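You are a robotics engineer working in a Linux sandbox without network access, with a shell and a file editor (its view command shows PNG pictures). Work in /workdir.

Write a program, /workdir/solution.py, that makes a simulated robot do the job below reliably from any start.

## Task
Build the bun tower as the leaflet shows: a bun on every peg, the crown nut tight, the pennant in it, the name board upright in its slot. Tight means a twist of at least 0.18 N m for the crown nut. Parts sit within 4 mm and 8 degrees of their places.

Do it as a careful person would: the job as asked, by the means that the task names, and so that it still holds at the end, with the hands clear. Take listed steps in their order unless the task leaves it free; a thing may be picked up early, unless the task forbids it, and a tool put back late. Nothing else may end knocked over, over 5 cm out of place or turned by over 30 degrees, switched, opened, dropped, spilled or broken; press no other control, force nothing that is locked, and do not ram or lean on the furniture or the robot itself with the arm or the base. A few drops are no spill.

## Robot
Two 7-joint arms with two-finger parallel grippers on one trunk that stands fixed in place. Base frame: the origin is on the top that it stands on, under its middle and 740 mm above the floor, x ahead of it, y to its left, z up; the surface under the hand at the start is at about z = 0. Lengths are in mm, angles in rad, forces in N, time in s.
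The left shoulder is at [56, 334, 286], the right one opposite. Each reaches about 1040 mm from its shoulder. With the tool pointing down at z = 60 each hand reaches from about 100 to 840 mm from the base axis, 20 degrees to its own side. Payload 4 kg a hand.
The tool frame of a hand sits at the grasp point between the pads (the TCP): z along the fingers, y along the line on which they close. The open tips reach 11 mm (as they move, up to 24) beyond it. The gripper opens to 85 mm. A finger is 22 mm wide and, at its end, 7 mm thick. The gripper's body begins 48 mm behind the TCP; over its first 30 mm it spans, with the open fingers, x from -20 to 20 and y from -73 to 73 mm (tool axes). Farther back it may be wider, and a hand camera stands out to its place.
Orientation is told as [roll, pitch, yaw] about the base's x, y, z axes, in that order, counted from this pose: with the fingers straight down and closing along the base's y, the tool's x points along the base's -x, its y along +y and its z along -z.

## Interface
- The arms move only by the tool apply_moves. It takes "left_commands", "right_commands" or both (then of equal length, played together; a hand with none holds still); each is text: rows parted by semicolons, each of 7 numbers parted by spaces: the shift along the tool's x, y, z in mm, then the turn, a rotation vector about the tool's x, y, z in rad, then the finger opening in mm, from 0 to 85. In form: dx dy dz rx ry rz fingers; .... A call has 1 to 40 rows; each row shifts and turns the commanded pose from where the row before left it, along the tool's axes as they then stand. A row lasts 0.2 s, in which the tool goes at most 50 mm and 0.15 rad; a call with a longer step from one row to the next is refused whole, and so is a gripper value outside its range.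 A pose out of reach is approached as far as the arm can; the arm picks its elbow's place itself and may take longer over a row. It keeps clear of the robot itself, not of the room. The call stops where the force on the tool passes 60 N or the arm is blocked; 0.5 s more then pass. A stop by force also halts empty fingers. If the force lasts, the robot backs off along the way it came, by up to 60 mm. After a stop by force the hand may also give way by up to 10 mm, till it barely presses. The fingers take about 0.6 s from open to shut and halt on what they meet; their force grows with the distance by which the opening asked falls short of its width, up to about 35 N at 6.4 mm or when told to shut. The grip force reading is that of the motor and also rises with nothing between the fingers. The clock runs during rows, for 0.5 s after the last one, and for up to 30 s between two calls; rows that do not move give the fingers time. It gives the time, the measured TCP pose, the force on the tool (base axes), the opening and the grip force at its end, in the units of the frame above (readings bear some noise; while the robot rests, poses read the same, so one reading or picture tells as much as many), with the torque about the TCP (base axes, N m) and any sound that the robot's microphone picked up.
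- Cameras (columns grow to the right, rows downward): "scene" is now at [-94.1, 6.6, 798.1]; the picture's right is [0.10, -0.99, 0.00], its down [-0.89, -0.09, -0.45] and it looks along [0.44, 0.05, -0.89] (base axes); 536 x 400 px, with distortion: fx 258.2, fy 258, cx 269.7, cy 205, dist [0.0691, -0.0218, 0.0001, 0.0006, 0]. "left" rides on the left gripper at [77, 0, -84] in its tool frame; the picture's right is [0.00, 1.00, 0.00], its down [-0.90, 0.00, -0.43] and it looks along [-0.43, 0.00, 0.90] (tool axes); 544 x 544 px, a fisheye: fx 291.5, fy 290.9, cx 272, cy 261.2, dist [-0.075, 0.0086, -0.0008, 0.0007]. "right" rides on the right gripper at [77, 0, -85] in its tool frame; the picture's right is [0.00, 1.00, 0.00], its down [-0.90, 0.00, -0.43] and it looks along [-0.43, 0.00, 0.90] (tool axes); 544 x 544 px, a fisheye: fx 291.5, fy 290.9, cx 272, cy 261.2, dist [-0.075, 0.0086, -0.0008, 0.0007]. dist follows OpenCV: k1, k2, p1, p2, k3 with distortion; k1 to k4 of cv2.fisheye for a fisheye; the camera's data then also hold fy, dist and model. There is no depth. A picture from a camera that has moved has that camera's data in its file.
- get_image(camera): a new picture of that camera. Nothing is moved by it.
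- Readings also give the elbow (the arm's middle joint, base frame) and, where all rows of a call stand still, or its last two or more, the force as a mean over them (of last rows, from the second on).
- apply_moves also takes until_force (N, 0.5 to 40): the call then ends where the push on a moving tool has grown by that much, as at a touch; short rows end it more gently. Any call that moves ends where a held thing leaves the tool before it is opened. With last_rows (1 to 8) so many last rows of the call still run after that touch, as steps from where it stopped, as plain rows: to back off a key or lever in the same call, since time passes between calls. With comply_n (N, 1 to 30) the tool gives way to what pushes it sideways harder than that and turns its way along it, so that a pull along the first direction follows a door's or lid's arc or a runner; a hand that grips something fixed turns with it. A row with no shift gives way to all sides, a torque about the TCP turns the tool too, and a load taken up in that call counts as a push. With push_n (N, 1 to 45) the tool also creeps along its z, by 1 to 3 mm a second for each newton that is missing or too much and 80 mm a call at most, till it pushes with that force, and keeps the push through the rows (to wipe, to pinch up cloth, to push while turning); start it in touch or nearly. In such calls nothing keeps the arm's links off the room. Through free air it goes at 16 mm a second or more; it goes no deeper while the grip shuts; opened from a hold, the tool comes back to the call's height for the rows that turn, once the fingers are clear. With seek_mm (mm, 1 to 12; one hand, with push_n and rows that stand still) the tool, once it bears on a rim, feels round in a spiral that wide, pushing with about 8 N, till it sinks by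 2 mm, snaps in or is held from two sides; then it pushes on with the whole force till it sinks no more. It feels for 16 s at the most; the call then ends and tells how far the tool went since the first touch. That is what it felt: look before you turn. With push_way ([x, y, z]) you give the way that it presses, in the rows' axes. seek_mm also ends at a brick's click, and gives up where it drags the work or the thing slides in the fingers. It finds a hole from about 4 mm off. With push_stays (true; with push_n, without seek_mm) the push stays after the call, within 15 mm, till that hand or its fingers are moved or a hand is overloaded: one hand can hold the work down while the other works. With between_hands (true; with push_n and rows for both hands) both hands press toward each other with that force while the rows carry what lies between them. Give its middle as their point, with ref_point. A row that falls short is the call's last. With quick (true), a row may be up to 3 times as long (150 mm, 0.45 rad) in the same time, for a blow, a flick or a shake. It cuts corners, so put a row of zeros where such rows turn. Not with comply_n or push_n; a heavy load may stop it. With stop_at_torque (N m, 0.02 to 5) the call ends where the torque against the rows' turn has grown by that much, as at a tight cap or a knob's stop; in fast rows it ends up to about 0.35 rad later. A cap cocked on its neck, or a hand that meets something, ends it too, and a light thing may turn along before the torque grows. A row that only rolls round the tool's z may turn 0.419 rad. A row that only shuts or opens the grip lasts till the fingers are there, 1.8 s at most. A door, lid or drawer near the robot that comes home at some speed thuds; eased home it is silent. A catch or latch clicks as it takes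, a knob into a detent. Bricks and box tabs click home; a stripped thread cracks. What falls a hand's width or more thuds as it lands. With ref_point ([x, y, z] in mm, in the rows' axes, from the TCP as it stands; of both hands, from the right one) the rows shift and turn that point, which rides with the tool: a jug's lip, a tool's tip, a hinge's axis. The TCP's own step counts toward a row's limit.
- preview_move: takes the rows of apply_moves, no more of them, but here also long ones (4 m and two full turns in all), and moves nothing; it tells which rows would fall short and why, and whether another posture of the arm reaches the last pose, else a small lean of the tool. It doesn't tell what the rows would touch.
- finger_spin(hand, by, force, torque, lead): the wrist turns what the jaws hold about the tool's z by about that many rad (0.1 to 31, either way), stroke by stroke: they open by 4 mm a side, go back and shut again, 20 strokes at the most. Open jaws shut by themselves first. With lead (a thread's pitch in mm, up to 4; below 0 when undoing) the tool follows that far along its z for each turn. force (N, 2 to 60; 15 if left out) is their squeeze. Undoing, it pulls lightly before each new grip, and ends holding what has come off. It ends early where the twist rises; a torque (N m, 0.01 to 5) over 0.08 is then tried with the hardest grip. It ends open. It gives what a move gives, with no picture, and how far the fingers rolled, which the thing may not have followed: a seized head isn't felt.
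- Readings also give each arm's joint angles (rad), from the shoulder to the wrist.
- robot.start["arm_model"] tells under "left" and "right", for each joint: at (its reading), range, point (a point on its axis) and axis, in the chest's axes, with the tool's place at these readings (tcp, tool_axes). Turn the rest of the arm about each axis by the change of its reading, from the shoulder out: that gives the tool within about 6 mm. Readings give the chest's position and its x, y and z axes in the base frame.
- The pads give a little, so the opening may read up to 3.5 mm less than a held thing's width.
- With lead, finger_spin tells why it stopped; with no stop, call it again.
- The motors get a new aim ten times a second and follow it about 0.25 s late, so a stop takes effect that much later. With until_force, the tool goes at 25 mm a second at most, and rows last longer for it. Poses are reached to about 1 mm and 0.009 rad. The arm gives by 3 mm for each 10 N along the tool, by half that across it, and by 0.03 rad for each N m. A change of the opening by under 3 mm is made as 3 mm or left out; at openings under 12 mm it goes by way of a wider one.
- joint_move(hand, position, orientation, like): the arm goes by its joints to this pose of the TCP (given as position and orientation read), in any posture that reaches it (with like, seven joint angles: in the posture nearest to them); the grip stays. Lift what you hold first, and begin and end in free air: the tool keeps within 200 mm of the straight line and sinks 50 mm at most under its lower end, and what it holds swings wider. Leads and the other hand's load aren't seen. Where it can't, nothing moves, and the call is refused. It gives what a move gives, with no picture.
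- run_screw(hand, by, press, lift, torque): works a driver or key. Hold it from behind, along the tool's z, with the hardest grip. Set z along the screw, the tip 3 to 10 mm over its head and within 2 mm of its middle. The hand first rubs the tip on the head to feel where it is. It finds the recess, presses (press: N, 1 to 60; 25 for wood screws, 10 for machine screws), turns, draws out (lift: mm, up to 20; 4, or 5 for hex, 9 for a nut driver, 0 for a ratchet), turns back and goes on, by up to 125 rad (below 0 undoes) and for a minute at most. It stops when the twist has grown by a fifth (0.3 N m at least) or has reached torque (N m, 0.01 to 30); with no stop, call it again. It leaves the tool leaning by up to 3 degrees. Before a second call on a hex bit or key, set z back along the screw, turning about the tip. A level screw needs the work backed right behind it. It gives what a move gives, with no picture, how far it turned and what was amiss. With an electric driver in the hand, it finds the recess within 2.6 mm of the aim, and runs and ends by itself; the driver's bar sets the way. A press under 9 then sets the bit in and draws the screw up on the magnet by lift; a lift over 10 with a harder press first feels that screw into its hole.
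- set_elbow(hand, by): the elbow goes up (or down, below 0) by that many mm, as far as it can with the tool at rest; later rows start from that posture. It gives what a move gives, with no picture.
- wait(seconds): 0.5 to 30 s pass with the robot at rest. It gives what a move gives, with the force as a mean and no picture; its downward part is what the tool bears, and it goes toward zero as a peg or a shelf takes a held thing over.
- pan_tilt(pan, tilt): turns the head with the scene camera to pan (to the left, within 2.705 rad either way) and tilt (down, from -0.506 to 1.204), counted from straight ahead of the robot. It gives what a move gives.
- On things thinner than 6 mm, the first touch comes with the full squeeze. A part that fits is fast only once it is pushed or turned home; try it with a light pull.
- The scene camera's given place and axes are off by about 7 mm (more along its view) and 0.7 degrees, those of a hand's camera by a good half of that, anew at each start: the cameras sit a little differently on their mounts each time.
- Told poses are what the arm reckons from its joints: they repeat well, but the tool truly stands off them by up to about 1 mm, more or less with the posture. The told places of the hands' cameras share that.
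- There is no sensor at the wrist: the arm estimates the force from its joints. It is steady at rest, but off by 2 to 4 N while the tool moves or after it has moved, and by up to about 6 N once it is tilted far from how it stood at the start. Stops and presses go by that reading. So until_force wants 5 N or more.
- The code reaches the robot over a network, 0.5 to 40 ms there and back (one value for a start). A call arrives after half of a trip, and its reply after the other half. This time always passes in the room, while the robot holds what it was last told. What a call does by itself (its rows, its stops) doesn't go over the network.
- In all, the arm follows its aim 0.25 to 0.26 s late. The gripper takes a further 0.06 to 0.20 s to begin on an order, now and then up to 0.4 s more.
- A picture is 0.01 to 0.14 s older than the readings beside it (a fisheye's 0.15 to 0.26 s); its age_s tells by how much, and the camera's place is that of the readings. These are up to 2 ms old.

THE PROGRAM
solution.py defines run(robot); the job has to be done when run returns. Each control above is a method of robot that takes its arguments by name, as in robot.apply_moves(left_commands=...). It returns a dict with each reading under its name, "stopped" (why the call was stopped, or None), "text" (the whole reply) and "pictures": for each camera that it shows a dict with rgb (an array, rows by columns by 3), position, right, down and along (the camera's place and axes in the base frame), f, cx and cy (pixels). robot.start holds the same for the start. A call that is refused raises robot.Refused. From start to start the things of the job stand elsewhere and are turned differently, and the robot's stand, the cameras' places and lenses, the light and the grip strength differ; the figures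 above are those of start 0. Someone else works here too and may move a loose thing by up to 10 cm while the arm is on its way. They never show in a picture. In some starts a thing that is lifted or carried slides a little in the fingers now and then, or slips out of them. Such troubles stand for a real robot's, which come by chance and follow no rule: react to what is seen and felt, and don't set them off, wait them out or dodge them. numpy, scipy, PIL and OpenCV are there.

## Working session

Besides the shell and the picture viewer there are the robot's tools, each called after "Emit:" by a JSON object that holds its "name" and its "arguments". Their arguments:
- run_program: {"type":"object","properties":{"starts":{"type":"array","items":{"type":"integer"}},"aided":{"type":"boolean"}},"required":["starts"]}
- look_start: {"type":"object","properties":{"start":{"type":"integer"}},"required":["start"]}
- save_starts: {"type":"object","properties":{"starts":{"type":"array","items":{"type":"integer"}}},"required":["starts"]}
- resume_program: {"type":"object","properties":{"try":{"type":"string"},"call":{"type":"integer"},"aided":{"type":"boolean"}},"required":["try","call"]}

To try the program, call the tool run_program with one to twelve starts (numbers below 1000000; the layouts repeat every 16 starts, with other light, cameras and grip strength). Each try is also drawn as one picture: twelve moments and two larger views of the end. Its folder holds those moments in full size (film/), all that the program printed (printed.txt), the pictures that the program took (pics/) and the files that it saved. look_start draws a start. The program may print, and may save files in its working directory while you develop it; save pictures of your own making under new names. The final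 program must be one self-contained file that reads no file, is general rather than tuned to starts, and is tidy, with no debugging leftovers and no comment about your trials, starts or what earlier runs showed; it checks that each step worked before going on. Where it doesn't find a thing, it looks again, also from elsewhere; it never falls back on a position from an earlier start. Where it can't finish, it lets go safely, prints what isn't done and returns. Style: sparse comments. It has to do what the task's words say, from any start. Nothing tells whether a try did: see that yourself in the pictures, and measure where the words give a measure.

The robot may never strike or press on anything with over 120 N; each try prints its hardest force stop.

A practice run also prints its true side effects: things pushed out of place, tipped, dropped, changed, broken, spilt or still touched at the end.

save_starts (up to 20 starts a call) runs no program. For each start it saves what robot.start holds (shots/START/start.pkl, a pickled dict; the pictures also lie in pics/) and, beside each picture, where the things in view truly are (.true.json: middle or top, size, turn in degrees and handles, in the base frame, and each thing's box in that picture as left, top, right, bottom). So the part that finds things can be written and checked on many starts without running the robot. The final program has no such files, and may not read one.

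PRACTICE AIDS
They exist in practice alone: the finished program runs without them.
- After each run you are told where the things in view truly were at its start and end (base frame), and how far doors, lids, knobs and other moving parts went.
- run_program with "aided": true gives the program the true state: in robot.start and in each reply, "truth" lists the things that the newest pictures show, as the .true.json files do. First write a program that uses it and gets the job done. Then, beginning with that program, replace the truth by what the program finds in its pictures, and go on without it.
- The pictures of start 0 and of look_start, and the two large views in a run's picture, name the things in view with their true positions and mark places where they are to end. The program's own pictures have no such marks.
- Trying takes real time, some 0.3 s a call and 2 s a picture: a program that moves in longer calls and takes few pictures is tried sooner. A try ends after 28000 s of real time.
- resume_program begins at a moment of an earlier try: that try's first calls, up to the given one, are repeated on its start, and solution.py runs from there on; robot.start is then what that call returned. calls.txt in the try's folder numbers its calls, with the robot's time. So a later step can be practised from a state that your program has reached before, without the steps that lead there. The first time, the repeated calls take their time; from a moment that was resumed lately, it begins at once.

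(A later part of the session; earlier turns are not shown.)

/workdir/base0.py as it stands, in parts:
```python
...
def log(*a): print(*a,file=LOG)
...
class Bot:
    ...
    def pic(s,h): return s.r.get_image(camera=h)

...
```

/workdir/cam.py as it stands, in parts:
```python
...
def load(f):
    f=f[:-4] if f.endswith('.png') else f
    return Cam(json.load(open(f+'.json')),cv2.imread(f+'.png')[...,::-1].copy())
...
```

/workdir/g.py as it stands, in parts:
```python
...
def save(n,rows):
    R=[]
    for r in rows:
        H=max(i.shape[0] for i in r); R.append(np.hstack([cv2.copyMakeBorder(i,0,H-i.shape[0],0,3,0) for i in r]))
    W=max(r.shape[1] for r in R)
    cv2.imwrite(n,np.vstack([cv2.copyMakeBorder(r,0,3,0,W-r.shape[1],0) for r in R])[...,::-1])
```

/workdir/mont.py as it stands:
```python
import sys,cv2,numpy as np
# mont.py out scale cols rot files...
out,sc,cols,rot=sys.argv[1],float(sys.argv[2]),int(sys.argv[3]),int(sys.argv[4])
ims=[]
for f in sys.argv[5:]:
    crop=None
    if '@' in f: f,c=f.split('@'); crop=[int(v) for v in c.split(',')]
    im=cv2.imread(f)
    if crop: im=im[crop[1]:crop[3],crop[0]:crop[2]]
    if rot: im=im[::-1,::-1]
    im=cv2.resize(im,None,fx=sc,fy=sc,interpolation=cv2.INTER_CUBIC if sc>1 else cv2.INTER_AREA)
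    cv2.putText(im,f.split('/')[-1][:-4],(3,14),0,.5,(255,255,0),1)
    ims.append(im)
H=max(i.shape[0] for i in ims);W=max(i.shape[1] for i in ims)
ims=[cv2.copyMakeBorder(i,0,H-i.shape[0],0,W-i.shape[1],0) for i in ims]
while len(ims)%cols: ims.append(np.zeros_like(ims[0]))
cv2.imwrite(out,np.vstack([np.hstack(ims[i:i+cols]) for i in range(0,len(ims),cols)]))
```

```bash
cd /workdir; grep -n -E "stopped|   |g (4[0-4]|[12][0-9]|[0-9])\.[0-9] " runs/007_start0/log.txt | grep -E "stopped|    |39[0-9]\.|34[0-9]\." | cut -c1-200;  P=runs/007_start0/pics; F=($(ls $P/*.png | tail -n +4)); echo ${#F[@]} ${F[@]##*/}; python3 mont.py v/a.png .75 5 1 ${F[2]} ${F[4]} ${F[7]} ${F[8]} ${F[9]} ${F[10]} ${F[11]} ${F[12]} ${F[15]} ${F[17]} ${F[19]} ${F[21]} ${F[23]} ${F[26]} ${F[27]}
```

```text
5:r [341.1  22.2 120. ] err [ 0.5 -0.1 -0.2] [-1 -2  2] F [1.4, -1.8, -2.0] g 44.1 34.4  M [0.18, 0.2, -0.06] t 9.1 1.7
6:r [341.1  22.2  65. ] err [-0.5  0.   0. ] [-3 -1  4] F [0.9, -1.3, 0.2] g 44.1 33.9  M [0.18, 0.26, -0.07] t 10.0 1.2
7:r [341.1  22.2  65. ] err [0.3 0.1 0.2] [ 6  1 -5] F [-0.6, -1.1, -0.4] g 44.1 34.3  M [0.24, -0.08, 0.03] t 10.7 0.7
8:r [341.1  22.2  65. ] err [0.3 0.3 0. ] [-3 -1  4] F [0.0, -0.6, 0.6] g 44.1 34.7  M [0.14, 0.04, 0.05] t 11.4 0.7
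9:r [341.1  22.2  65. ] err [-0.8 -0.9  0.1] [-3 -1 -4] F [1.4, 0.4, 0.3] g 44.1 35.1  M [-0.01, 0.31, 0.02] t 12.1 1.0
10:r [341.1  22.2  40. ] err [-1.  -0.9 10.2] [-2  1 -4] F [-1.1, -0.3, 1.5] g 44.1 34.5 stopped in row 10 (right hand): the force on the tool changed by as mu M [0.05, -0.1, 0.07] t 14.7 3.2
25:r [392.5  -6.2 279.8] err [-0.2 -0.6 -0.1] [0 4 1] F [-0.4, -2.1, -1.2] g 21.7 34.9  M [0.24, -0.06, 0.1] t 38.1 4.1
26:r [392.5  -6.2 239.8] err [-0.2 -0.1 -0.6] [0 4 1] F [-0.8, -2.9, 1.0] g 21.7 34.9  M [0.46, -0.07, 0.01] t 39.6 1.7
27:r [392.5  -6.2 209.8] err [-0.2 -0.5 -0.5] [0 4 1] F [-2.8, -0.5, 1.1] g 21.7 34.7  M [0.07, -0.2, 0.12] t 43.1 5.2
28:r [392.5  -6.2 159.8] err [-0.6 -0.2 -0.4] [0 4 1] F [-0.8, -0.3, -1.1] g 21.7 34.8  M [-0.01, -0.08, -0.03] t 45.6 4.3
29:r [392.5  -6.2 109.8] err [-0.6  0.6 10.3] [0 4 1] F [-0.6, -3.0, 1.7] g 21.7 34.7 stopped in row 10 (right hand): the force on the tool changed by as mu M [0.36, 0.07, 0.06] t 48.1 4.3
30:r [391.9  -5.6 120.1] err [ 0.   0.  -0.1] [0 0 0] F [-0.1, -2.8, 1.3] g 44.8 0.0  M [0.36, 0.06, 0.06] t 49.2 1.4
34:r [ 576.  -399.6  149.8] err [-0.2 -0.1  0.6] [-1  1 -4] F [-0.6, -2.8, 0.4] g 44.8 0.1  M [0.17, -0.11, -0.01] t 56.8 1.3
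35:r [ 576.  -399.6   49.8] err [ 0.3 -0.1  0.6] [-1 -2  0] F [-0.9, -2.6, 1.6] g 44.8 0.1  M [0.33, -0.02, 0.09] t 57.9 0.8
36:r [ 576.  -399.6   49.8] err [-0.  -0.2  0.8] [-1 -2  2] F [-0.4, -3.3, 2.3] g 22.0 35.0  M [0.46, -0.09, 0.09] t 59.5 1.5
37:r [ 576.  -399.6  149.8] err [-0.5 -0.5  0.3] [0 0 2] F [-0.4, -1.9, -1.0] g 22.0 35.0  M [0.13, 0.09, -0.06] t 60.6 1.5
39:r [390.4  -7.7 279.8] err [-0.7  0.1 -0. ] [-4 -2  2] F [0.2, -1.6, -0.5] g 22.0 35.2  M [0.18, 0.06, 0.05] t 64.2 2.9
40:r [392.4  -7.7 239.8] err [-1.1 -0.5  0.1] [-3 -3  3] F [0.3, -2.2, 0.7] g 22.0 34.6  M [0.28, 0.13, 0.02] t 64.9 0.9
41:r [392.4  -7.7 239.8] err [ 0.9  0.3 -0.1] [ 7  1 -7] F [-0.4, -2.0, 0.6] g 22.0 35.1  M [0.3, 0.07, 0.02] t 65.6 0.9
42:r [392.4  -7.7 239.8] err [-0.5 -0.1  0.2] [-2 -1  5] F [-0.4, -2.6, -0.1] g 22.0 34.7  M [0.36, 0.07, -0.07] t 66.3 0.7
43:r [392.4  -7.7 239.8] err [ 0.7 -0.3  0.2] [-3  0  2] F [-0.9, -2.0, 0.1] g 22.0 34.5  M [0.22, -0.03, 0.0] t 67.0 1.2
44:r [392.4  -7.7 209.8] err [-1.2 -0.4 22. ] [-3  0  4] F [-1.2, -2.0, 1.1] g 22.0 35.0 stopped in row 7 (right hand): the force on the tool changed by as muc M [0.22, 0.14, 0.01] t 69.0 3.2
45:r [390.4  -7.7 161.8] err [ 0.9 -0.4 70.1] [0 0 0] F [-3.2, -2.0, 0.7] g 22.0 34.3 stopped in row 2 (right hand): the force on the tool changed by as muc M [0.14, 0.0, 0.06] t 70.0 2.5
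46:r [391.3  -8.1 231.9] err [ 1.1  0.2 -0.2] [-1  1  0] F [-1.7, -2.0, 0.8] g 44.8 0.2  M [0.22, -0.08, 0.16] t 70.9 2.4
59:l [430.  50. 390.] err [-2.   0.5  2.4] [ 2  3 -3] F [0.5, -0.1, 1.6] g 85.1 0.1  M [0.12, 0.3, -0.06] t 89.2 4.1
62:r [ 342.  -274.2   46.6] err [-0.9  0.  -1.8] [ 2  1 -5] F [-2.1, -2.2, 1.0] g 17.9 34.3  M [0.41, -0.28, 0.16] t 96.0 3.1
63:r [ 342.  -274.2   31.6] err [-0.3  0.   8.5] [ 1  1 -6] F [-1.4, -2.8, 1.3] g 17.9 34.6 stopped in row 5 (right hand): the force on the tool changed by as muc M [0.47, -0.17, 0.04] t 97.6 2.5
64:r [ 341.7 -274.2   40.1] err [0.  0.1 0. ] [0 0 0] F [-1.6, -3.0, 1.0] g 45.2 0.1  M [0.45, -0.16, 0.04] t 98.7 1.2
67:r [ 340. -280.   30.] err [ 0.3 -0.4 -1. ] [3 3 8] F [-0.5, -2.0, 1.7] g 45.2 0.1  M [0.23, -0.13, -0.05] t 102.6 0.7
68:r [ 340. -280.   30.] err [-0.3  0.6  0. ] [-5  2 -1] F [-0.6, -0.7, 1.1] g 45.2 0.1  M [0.07, -0.11, -0.04] t 103.3 0.6
69:r [ 340. -280.   30.] err [ 0.  -0.5  0.1] [ 5 -8 -1] F [0.1, -1.6, -0.2] g 45.2 0.0  M [0.22, 0.15, -0.02] t 104.0 0.8
70:r [ 340. -280.   30.] err [-0.1  0.4  0.4] [-3  6 -1] F [0.4, -0.4, 0.2] g 45.2 0.1  M [0.11, 0.03, -0.06] t 104.8 1.5
71:r [ 340. -280.   30.] err [0.6 0.1 0.1] [-3  6 -2] F [0.7, -0.4, 0.9] g 27.7 35.2  M [0.03, 0.07, -0.03] t 106.4 3.8
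72:r [ 340. -280.  270.] err [0.9 0.9 0.3] [-1  6 -2] F [1.7, -3.5, -0.6] g 27.7 34.4  M [0.35, 0.2, 0.01] t 108.1 2.9
73:r [394.4 -11.1 260. ] err [1.4 0.1 0.1] [-1  6 -2] F [0.5, -1.6, -1.9] g 27.7 35.6  M [0.15, 0.05, -0.08] t 110.8 4.7
74:r [394.4 -11.1 220. ] err [ 1.   0.  -0.5] [-1  6 -1] F [0.7, -1.8, 0.0] g 27.7 35.0  M [0.19, 0.1, -0.06] t 111.5 1.4
75:r [394.4 -11.1 220. ] err [ 0.3 -0.2  0.3] [-1 -2 -1] F [1.5, -1.2, -1.1] g 27.7 34.8  M [0.22, 0.23, -0.04] t 112.4 1.5
76:r [394.4 -11.1 195. ] err [ 0.1 -0.8 19. ] [-1 -2 -1] F [0.7, -0.9, 2.0] g 27.7 34.3 stopped in row 7 (right hand): the force on the tool changed by as muc M [-0.05, 0.23, -0.04] t 114.3 5.9
28 007_right.png 013_right.png 015_right.png 017_right.png 020_right.png 023_right.png 030_right.png 032_right.png 038_left.png 042_right.png 044_right.png 049_right.png 054_right.png 058_right.png 061_right.png 066_right.png 074_right.png 078_right.png 082_right.png 089_right.png 091_right.png 096_left.png 106_right.png 113_right.png 115_right.png 118_right.png 121_right.png 123_right.png
```

View /workdir/v/a.png

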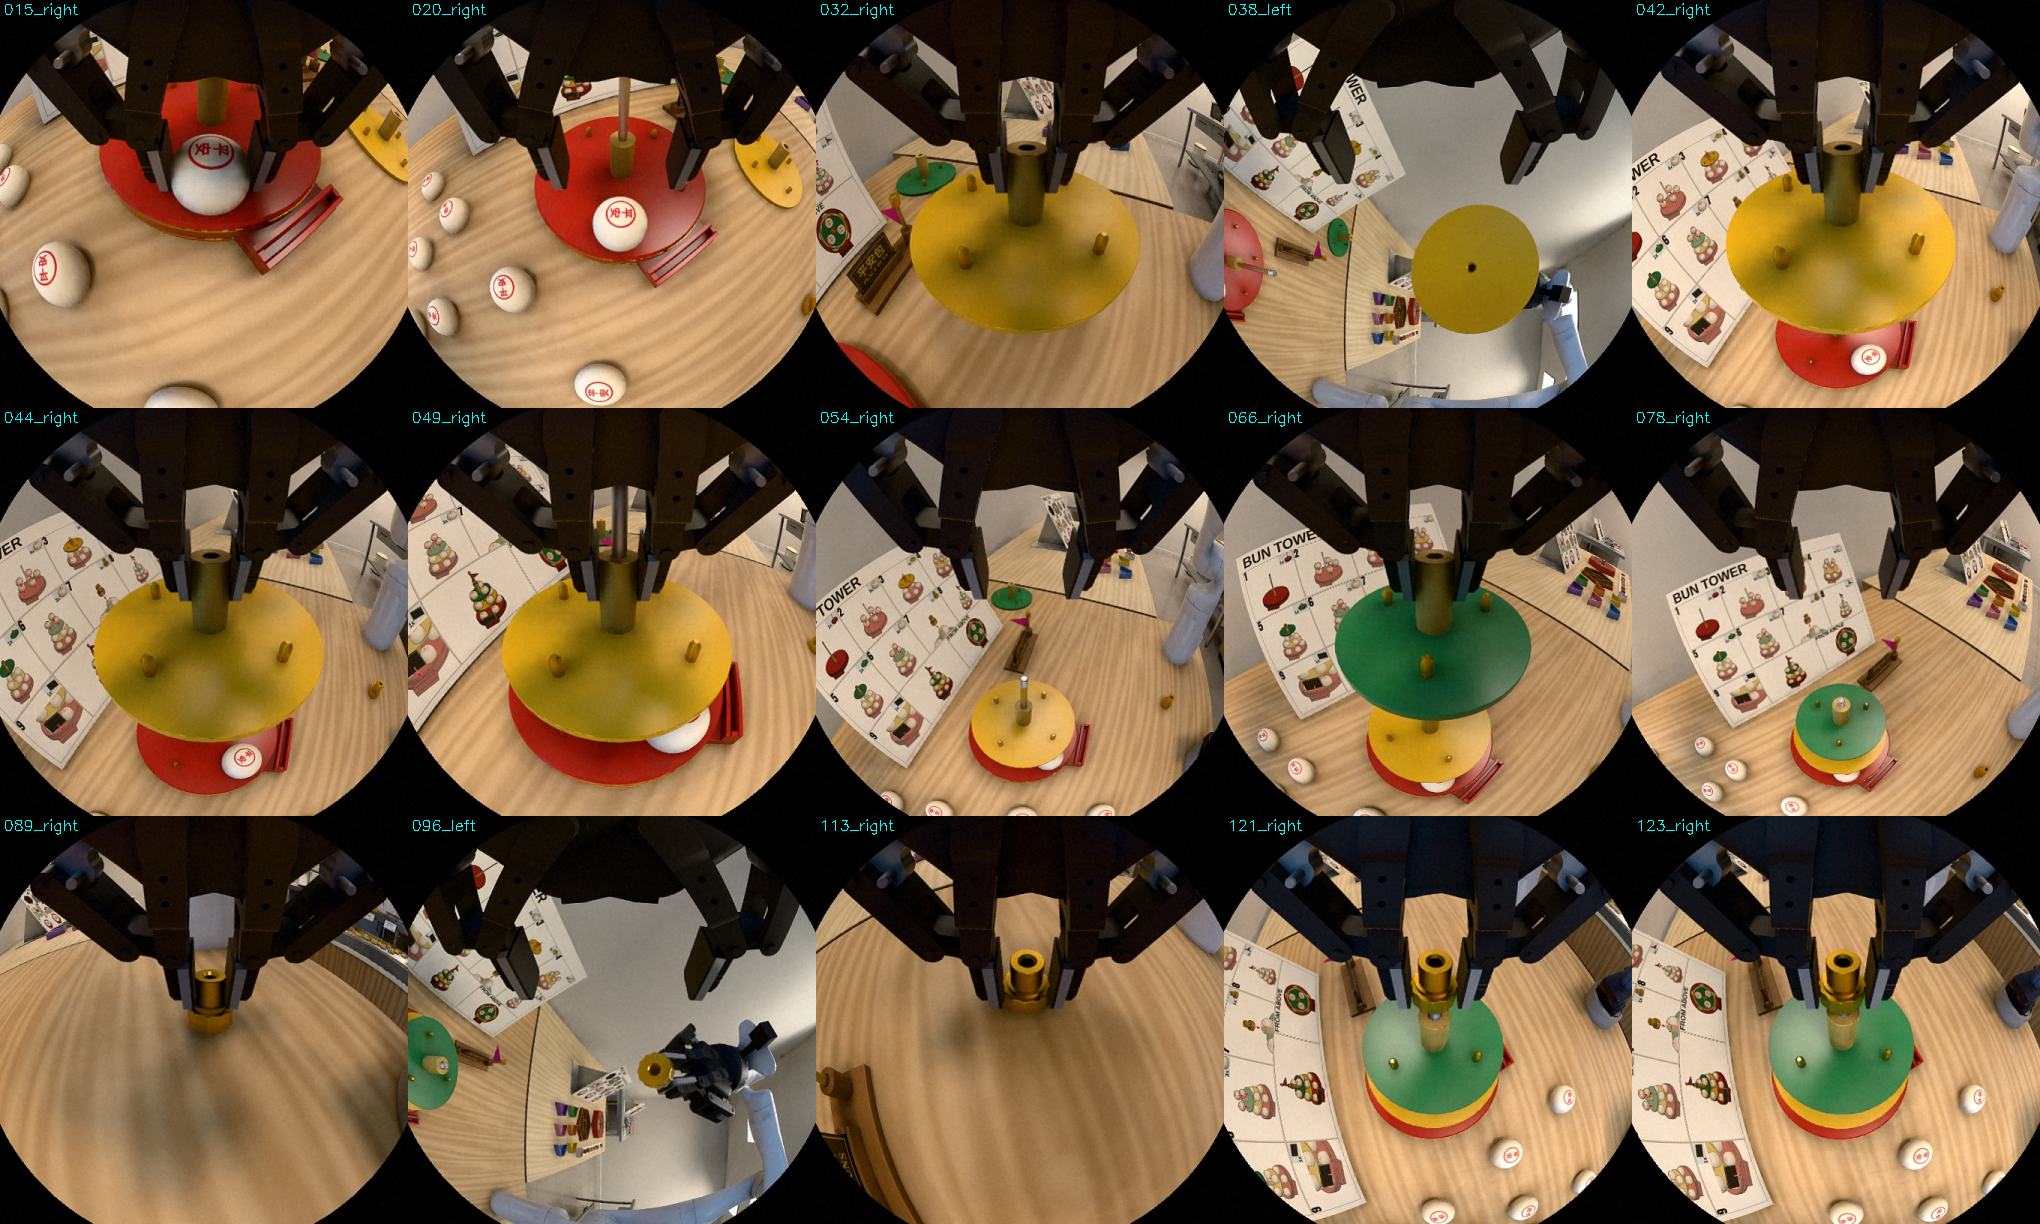

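```bash
cd /workdir; python3 - <<'E'
from g import *
def crop(f,x,y,r,s): 
    im=cv2.imread(f)[::-1,::-1,::-1]; return cv2.resize(im[y-r:y+r,x-r:x+r],None,fx=s,fy=s,interpolation=cv2.INTER_CUBIC)
P='runs/007_start0/pics/'
save('v/a.png',[[crop('runs/006_start0/pics/043_left.png',335,375,45,4),crop(P+'038_left.png',330,357,30,6),crop(P+'096_left.png',328,338,30,6),crop(P+'123_right.png',280,235,72,3),crop(P+'089_right.png',280,240,54,4)]])
E
cat base0.py > solution.py; cat >> solution.py <<'E'
def run(robot):
    b=Bot(robot); h='right'; b.gap[h]=0
    def show(r):
        b.last=r
        log([l for l in r['text'].split('\n') if not l.startswith(('left','chest','head'))])
    for i in range(3):
        t=time.time(); show(robot.finger_spin(hand=h,by=12,force=20,torque=.25,lead=1.5)); log(time.time()-t); b.pic(h)
E
```

```text
(no output)
```

Emit:
{"name": "resume_program", "arguments": {"try": "runs/007_start0", "call": 104}}

```text
start 0: the program ran to its end; ended at 143 s after 6 calls; force stops 0; side effects: none; picture: runs/008_start0/film.png
truly, at the start (base frame, mm): bun tower base middle [384.0, -12.0, 92.0], turned -85.0 degrees; wide tower tier middle [315.0, -244.0, 26.0], turned -62.0 degrees; small tower tier middle [580.0, -403.0, 26.0], turned 44.0 degrees; model bun middle [341.0, 328.0, 16.0], turned -162.0 degrees; model bun middle [217.0, 109.0, 16.0], turned -27.0 degrees; model bun middle [265.0, 371.0, 16.0], turned -176.0 degrees; model bun middle [337.0, 140.0, 16.0], turned 77.0 degrees; model bun middle [195.0, 417.0, 16.0], turned 80.0 degrees; model bun middle [455.0, 193.0, 16.0], turned -79.0 degrees; model bun middle [339.0, 252.0, 16.0], turned -21.0 degrees; model bun middle [219.0, 287.0, 16.0], turned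 -28.0 degrees; model bun middle [216.0, -65.0, 16.0], turned 177.0 degrees; model bun middle [433.0, 272.0, 16.0], turned -22.0 degrees; model bun middle [570.0, 419.0, 16.0], turned 172.0 degrees; model bun middle [536.0, 237.0, 16.0], turned -3.0 degrees; pennant middle [494.0, -254.0, 43.0], turned 4.0 degrees
truly, at the end (base frame, mm): bun tower base middle [384.0, -12.0, 92.0], turned -85.0 degrees; wide tower tier middle [394.0, -11.0, 96.0], turned -62.0 degrees; small tower tier middle [394.0, -11.0, 148.0], turned 47.0 degrees; model bun middle [341.0, 328.0, 16.0], turned -162.0 degrees; model bun middle [217.0, 109.0, 16.0], turned -27.0 degrees; model bun middle [265.0, 371.0, 16.0], turned -176.0 degrees; model bun middle [337.0, 140.0, 16.0], turned 77.0 degrees; model bun middle [195.0, 417.0, 16.0], turned 80.0 degrees; model bun middle [455.0, 193.0, 16.0], turned -79.0 degrees; model bun middle [339.0, 252.0, 16.0], turned -21.0 degrees; model bun middle [219.0, 287.0, 16.0], turned -28.0 degrees; model bun middle [340.0, 22.0, 40.0], turned 149.0 degrees; model bun middle [433.0, 272.0, 16.0], turned -22.0 degrees; model bun middle [570.0, 419.0, 16.0], turned 172.0 degrees; model bun middle [536.0, 237.0, 16.0], turned -3.0 degrees; pennant middle [494.0, -254.0, 43.0], turned 4.0 degrees
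```

View /workdir/v/a.png

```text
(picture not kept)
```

```bash
cd /workdir
cat runs/008_start0/log.txt | cut -c1-1100; ls runs/008_start0/pics
```

```text
['t: 139.2', 'right_position: [395.7, -12.1, 210.4]', 'right_orientation: [0.0, 0.0, -2.949]', 'right_force: [0.7, -1.5, 1.2]', 'right_mean force: [0.71, -1.53, 1.23]', 'right_moment: [0.23, 0.12, 0.02]', 'right_finger_gap: 0.0', 'right_finger_force: 18.8', 'right_joint angles: [1.031, 0.464, 0.41, 1.609, -0.201, 1.11, -0.377]', 'right_elbow: [163.1, -170.0, 660.9]', 'fingers rolled: 4.189', 'strokes: 2', 'stopped: the grip shut on nothing']
28.641115188598633
['t: 141.2', 'right_position: [395.7, -12.1, 210.4]', 'right_orientation: [0.0, 0.0, -2.949]', 'right_force: [0.7, -1.5, 1.2]', 'right_mean force: [0.69, -1.53, 1.25]', 'right_moment: [0.22, 0.11, 0.03]', 'right_finger_gap: 0.0', 'right_finger_force: 19.3', 'right_joint angles: [1.031, 0.464, 0.41, 1.609, -0.201, 1.11, -0.377]', 'right_elbow: [163.1, -170.0, 660.9]', 'fingers rolled: 0.0', 'strokes: 0', 'stopped: the jaws are shut, and hold nothing']
1.848888874053955
['t: 143.2', 'right_position: [395.7, -12.1, 210.4]', 'right_orientation: [0.0, 0.0, -2.949]', 'right_force: [0.7, -1.6, 1.3]', 'right_mean force: [0.68, -1.53, 1.26]', 'right_moment: [0.24, 0.11, 0.02]', 'right_finger_gap: 0.0', 'right_finger_force: 19.0', 'right_joint angles: [1.031, 0.464, 0.41, 1.609, -0.201, 1.11, -0.377]', 'right_elbow: [163.1, -170.0, 660.9]', 'fingers rolled: 0.0', 'strokes: 0', 'stopped: the jaws are shut, and hold nothing']
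1.8856923580169678
124_right.json
124_right.png
127_right.json
127_right.png
129_right.json
129_right.png
131_right.json
131_right.png
```

```bash
cd /workdir; P=runs/008_start0; ls $P/film; python3 mont.py v/a.png 1 3 1 $P/pics/124_right.png $P/pics/127_right.png
```

```text
00_0s.png
01_11s.png
02_22s.png
03_33s.png
04_46s.png
05_57s.png
06_62s.png
07_75s.png
08_87s.png
09_98s.png
10_111s.png
11_143s.png
```

View /workdir/v/a.png

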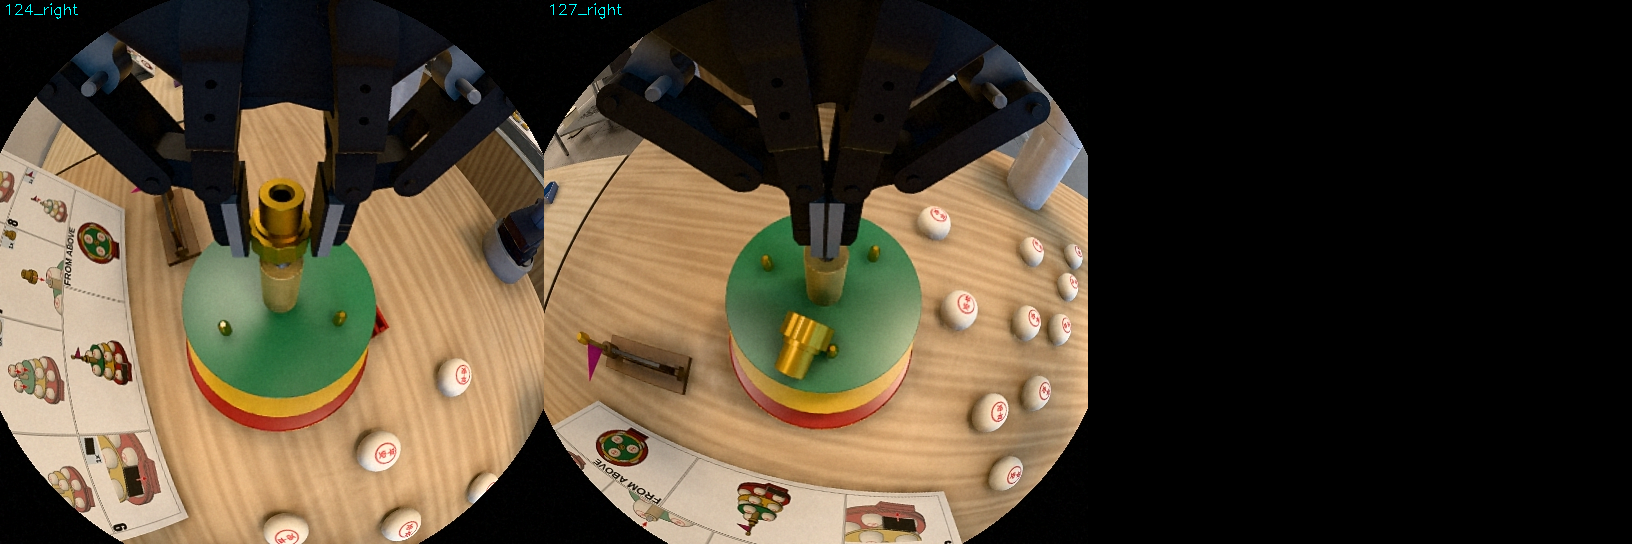

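```bash
cd /workdir
python3 - <<'E'
from cam import *
import json
rows=[]
for s in range(16):
    d=pickle.load(open(f'shots/{s}/start.pkl','rb'))
    im=d['pictures']['right']['rgb'][::-1,::-1][150:]
    rows.append(cv2.resize(im,None,fx=.75,fy=.75,interpolation=cv2.INTER_AREA))
cv2.imwrite('v/a.png',np.vstack([np.hstack(rows[i:i+4]) for i in range(0,16,4)])[...,::-1])
for s in range(16):
    d=pickle.load(open(f'shots/{s}/start.pkl','rb')); o=[]
    for c in ('scene','left','right'):
        p=d['pictures'][c]; im=p['rgb'].astype(float).reshape(-1,3)+4
        u=np.log(im[:,0]/im[:,1]);v=np.log(im[:,1]/im[:,2]);m=(u>.08)&(u<.55)&(v>.15)&(v<.8)&(im[:,0]>80)
        w=np.median(im[m],0); o.append(f"{w.astype(int)} {np.log(w[0]/w[1]):.2f} {np.log(w[1]/w[2]):.2f} f{p['f']:.0f} {p['rgb'].shape[0]}")
    print(s,' | '.join(o))
E
```

```text
0 [188 155 111] 0.19 0.33 f258 400 | [195 162 119] 0.19 0.31 f292 544 | [197 156 110] 0.23 0.35 f292 544
1 [173 139 100] 0.22 0.33 f280 400 | [227 185 138] 0.20 0.29 f292 544 | [177 142 103] 0.22 0.32 f292 544
2 [191 159 120] 0.18 0.28 f216 400 | [188 153 114] 0.21 0.29 f292 544 | [182 150 108] 0.19 0.33 f292 544
3 [168 143 107] 0.16 0.29 f258 400 | [208 171 127] 0.20 0.30 f292 544 | [176 148 107] 0.17 0.32 f292 544
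4 [134 116  82] 0.14 0.35 f207 400 | [132 117  83] 0.12 0.34 f292 544 | [126 101  68] 0.22 0.40 f292 544
5 [184 159 122] 0.15 0.26 f223 400 | [200 168 128] 0.17 0.27 f292 544 | [198 159 114] 0.22 0.33 f292 544
6 [209 178 137] 0.16 0.26 f231 400 | [229 179 132] 0.25 0.30 f292 544 | [206 163 118] 0.23 0.32 f292 544
7 [176 154 121] 0.13 0.24 f205 400 | [177 159 124] 0.11 0.25 f292 544 | [181 155 119] 0.16 0.26 f292 544
8 [170 144 108] 0.17 0.29 f210 400 | [198 168 124] 0.16 0.30 f292 544 | [190 159 116] 0.18 0.32 f292 544
9 [176 156 123] 0.12 0.24 f274 400 | [178 153 119] 0.15 0.25 f292 544 | [190 157 117] 0.19 0.29 f292 544
10 [157 130  96] 0.19 0.30 f222 400 | [175 142 102] 0.21 0.33 f292 544 | [166 132  90] 0.23 0.38 f292 544
11 [175 149 111] 0.16 0.29 f222 400 | [170 150 113] 0.13 0.28 f292 544 | [155 128  91] 0.19 0.34 f292 544
12 [174 152 114] 0.14 0.29 f207 400 | [194 164 125] 0.17 0.27 f292 544 | [166 139  98] 0.18 0.35 f292 544
13 [137 117  88] 0.16 0.28 f206 400 | [126 104  77] 0.19 0.30 f292 544 | [136 110  77] 0.21 0.36 f292 544
14 [143 120  88] 0.18 0.31 f236 400 | [135 115  86] 0.16 0.29 f292 544 | [135 113  80] 0.18 0.35 f292 544
15 [142 120  88] 0.17 0.31 f235 400 | [142 120  90] 0.17 0.29 f292 544 | [143 119  84] 0.18 0.35 f292 544
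```

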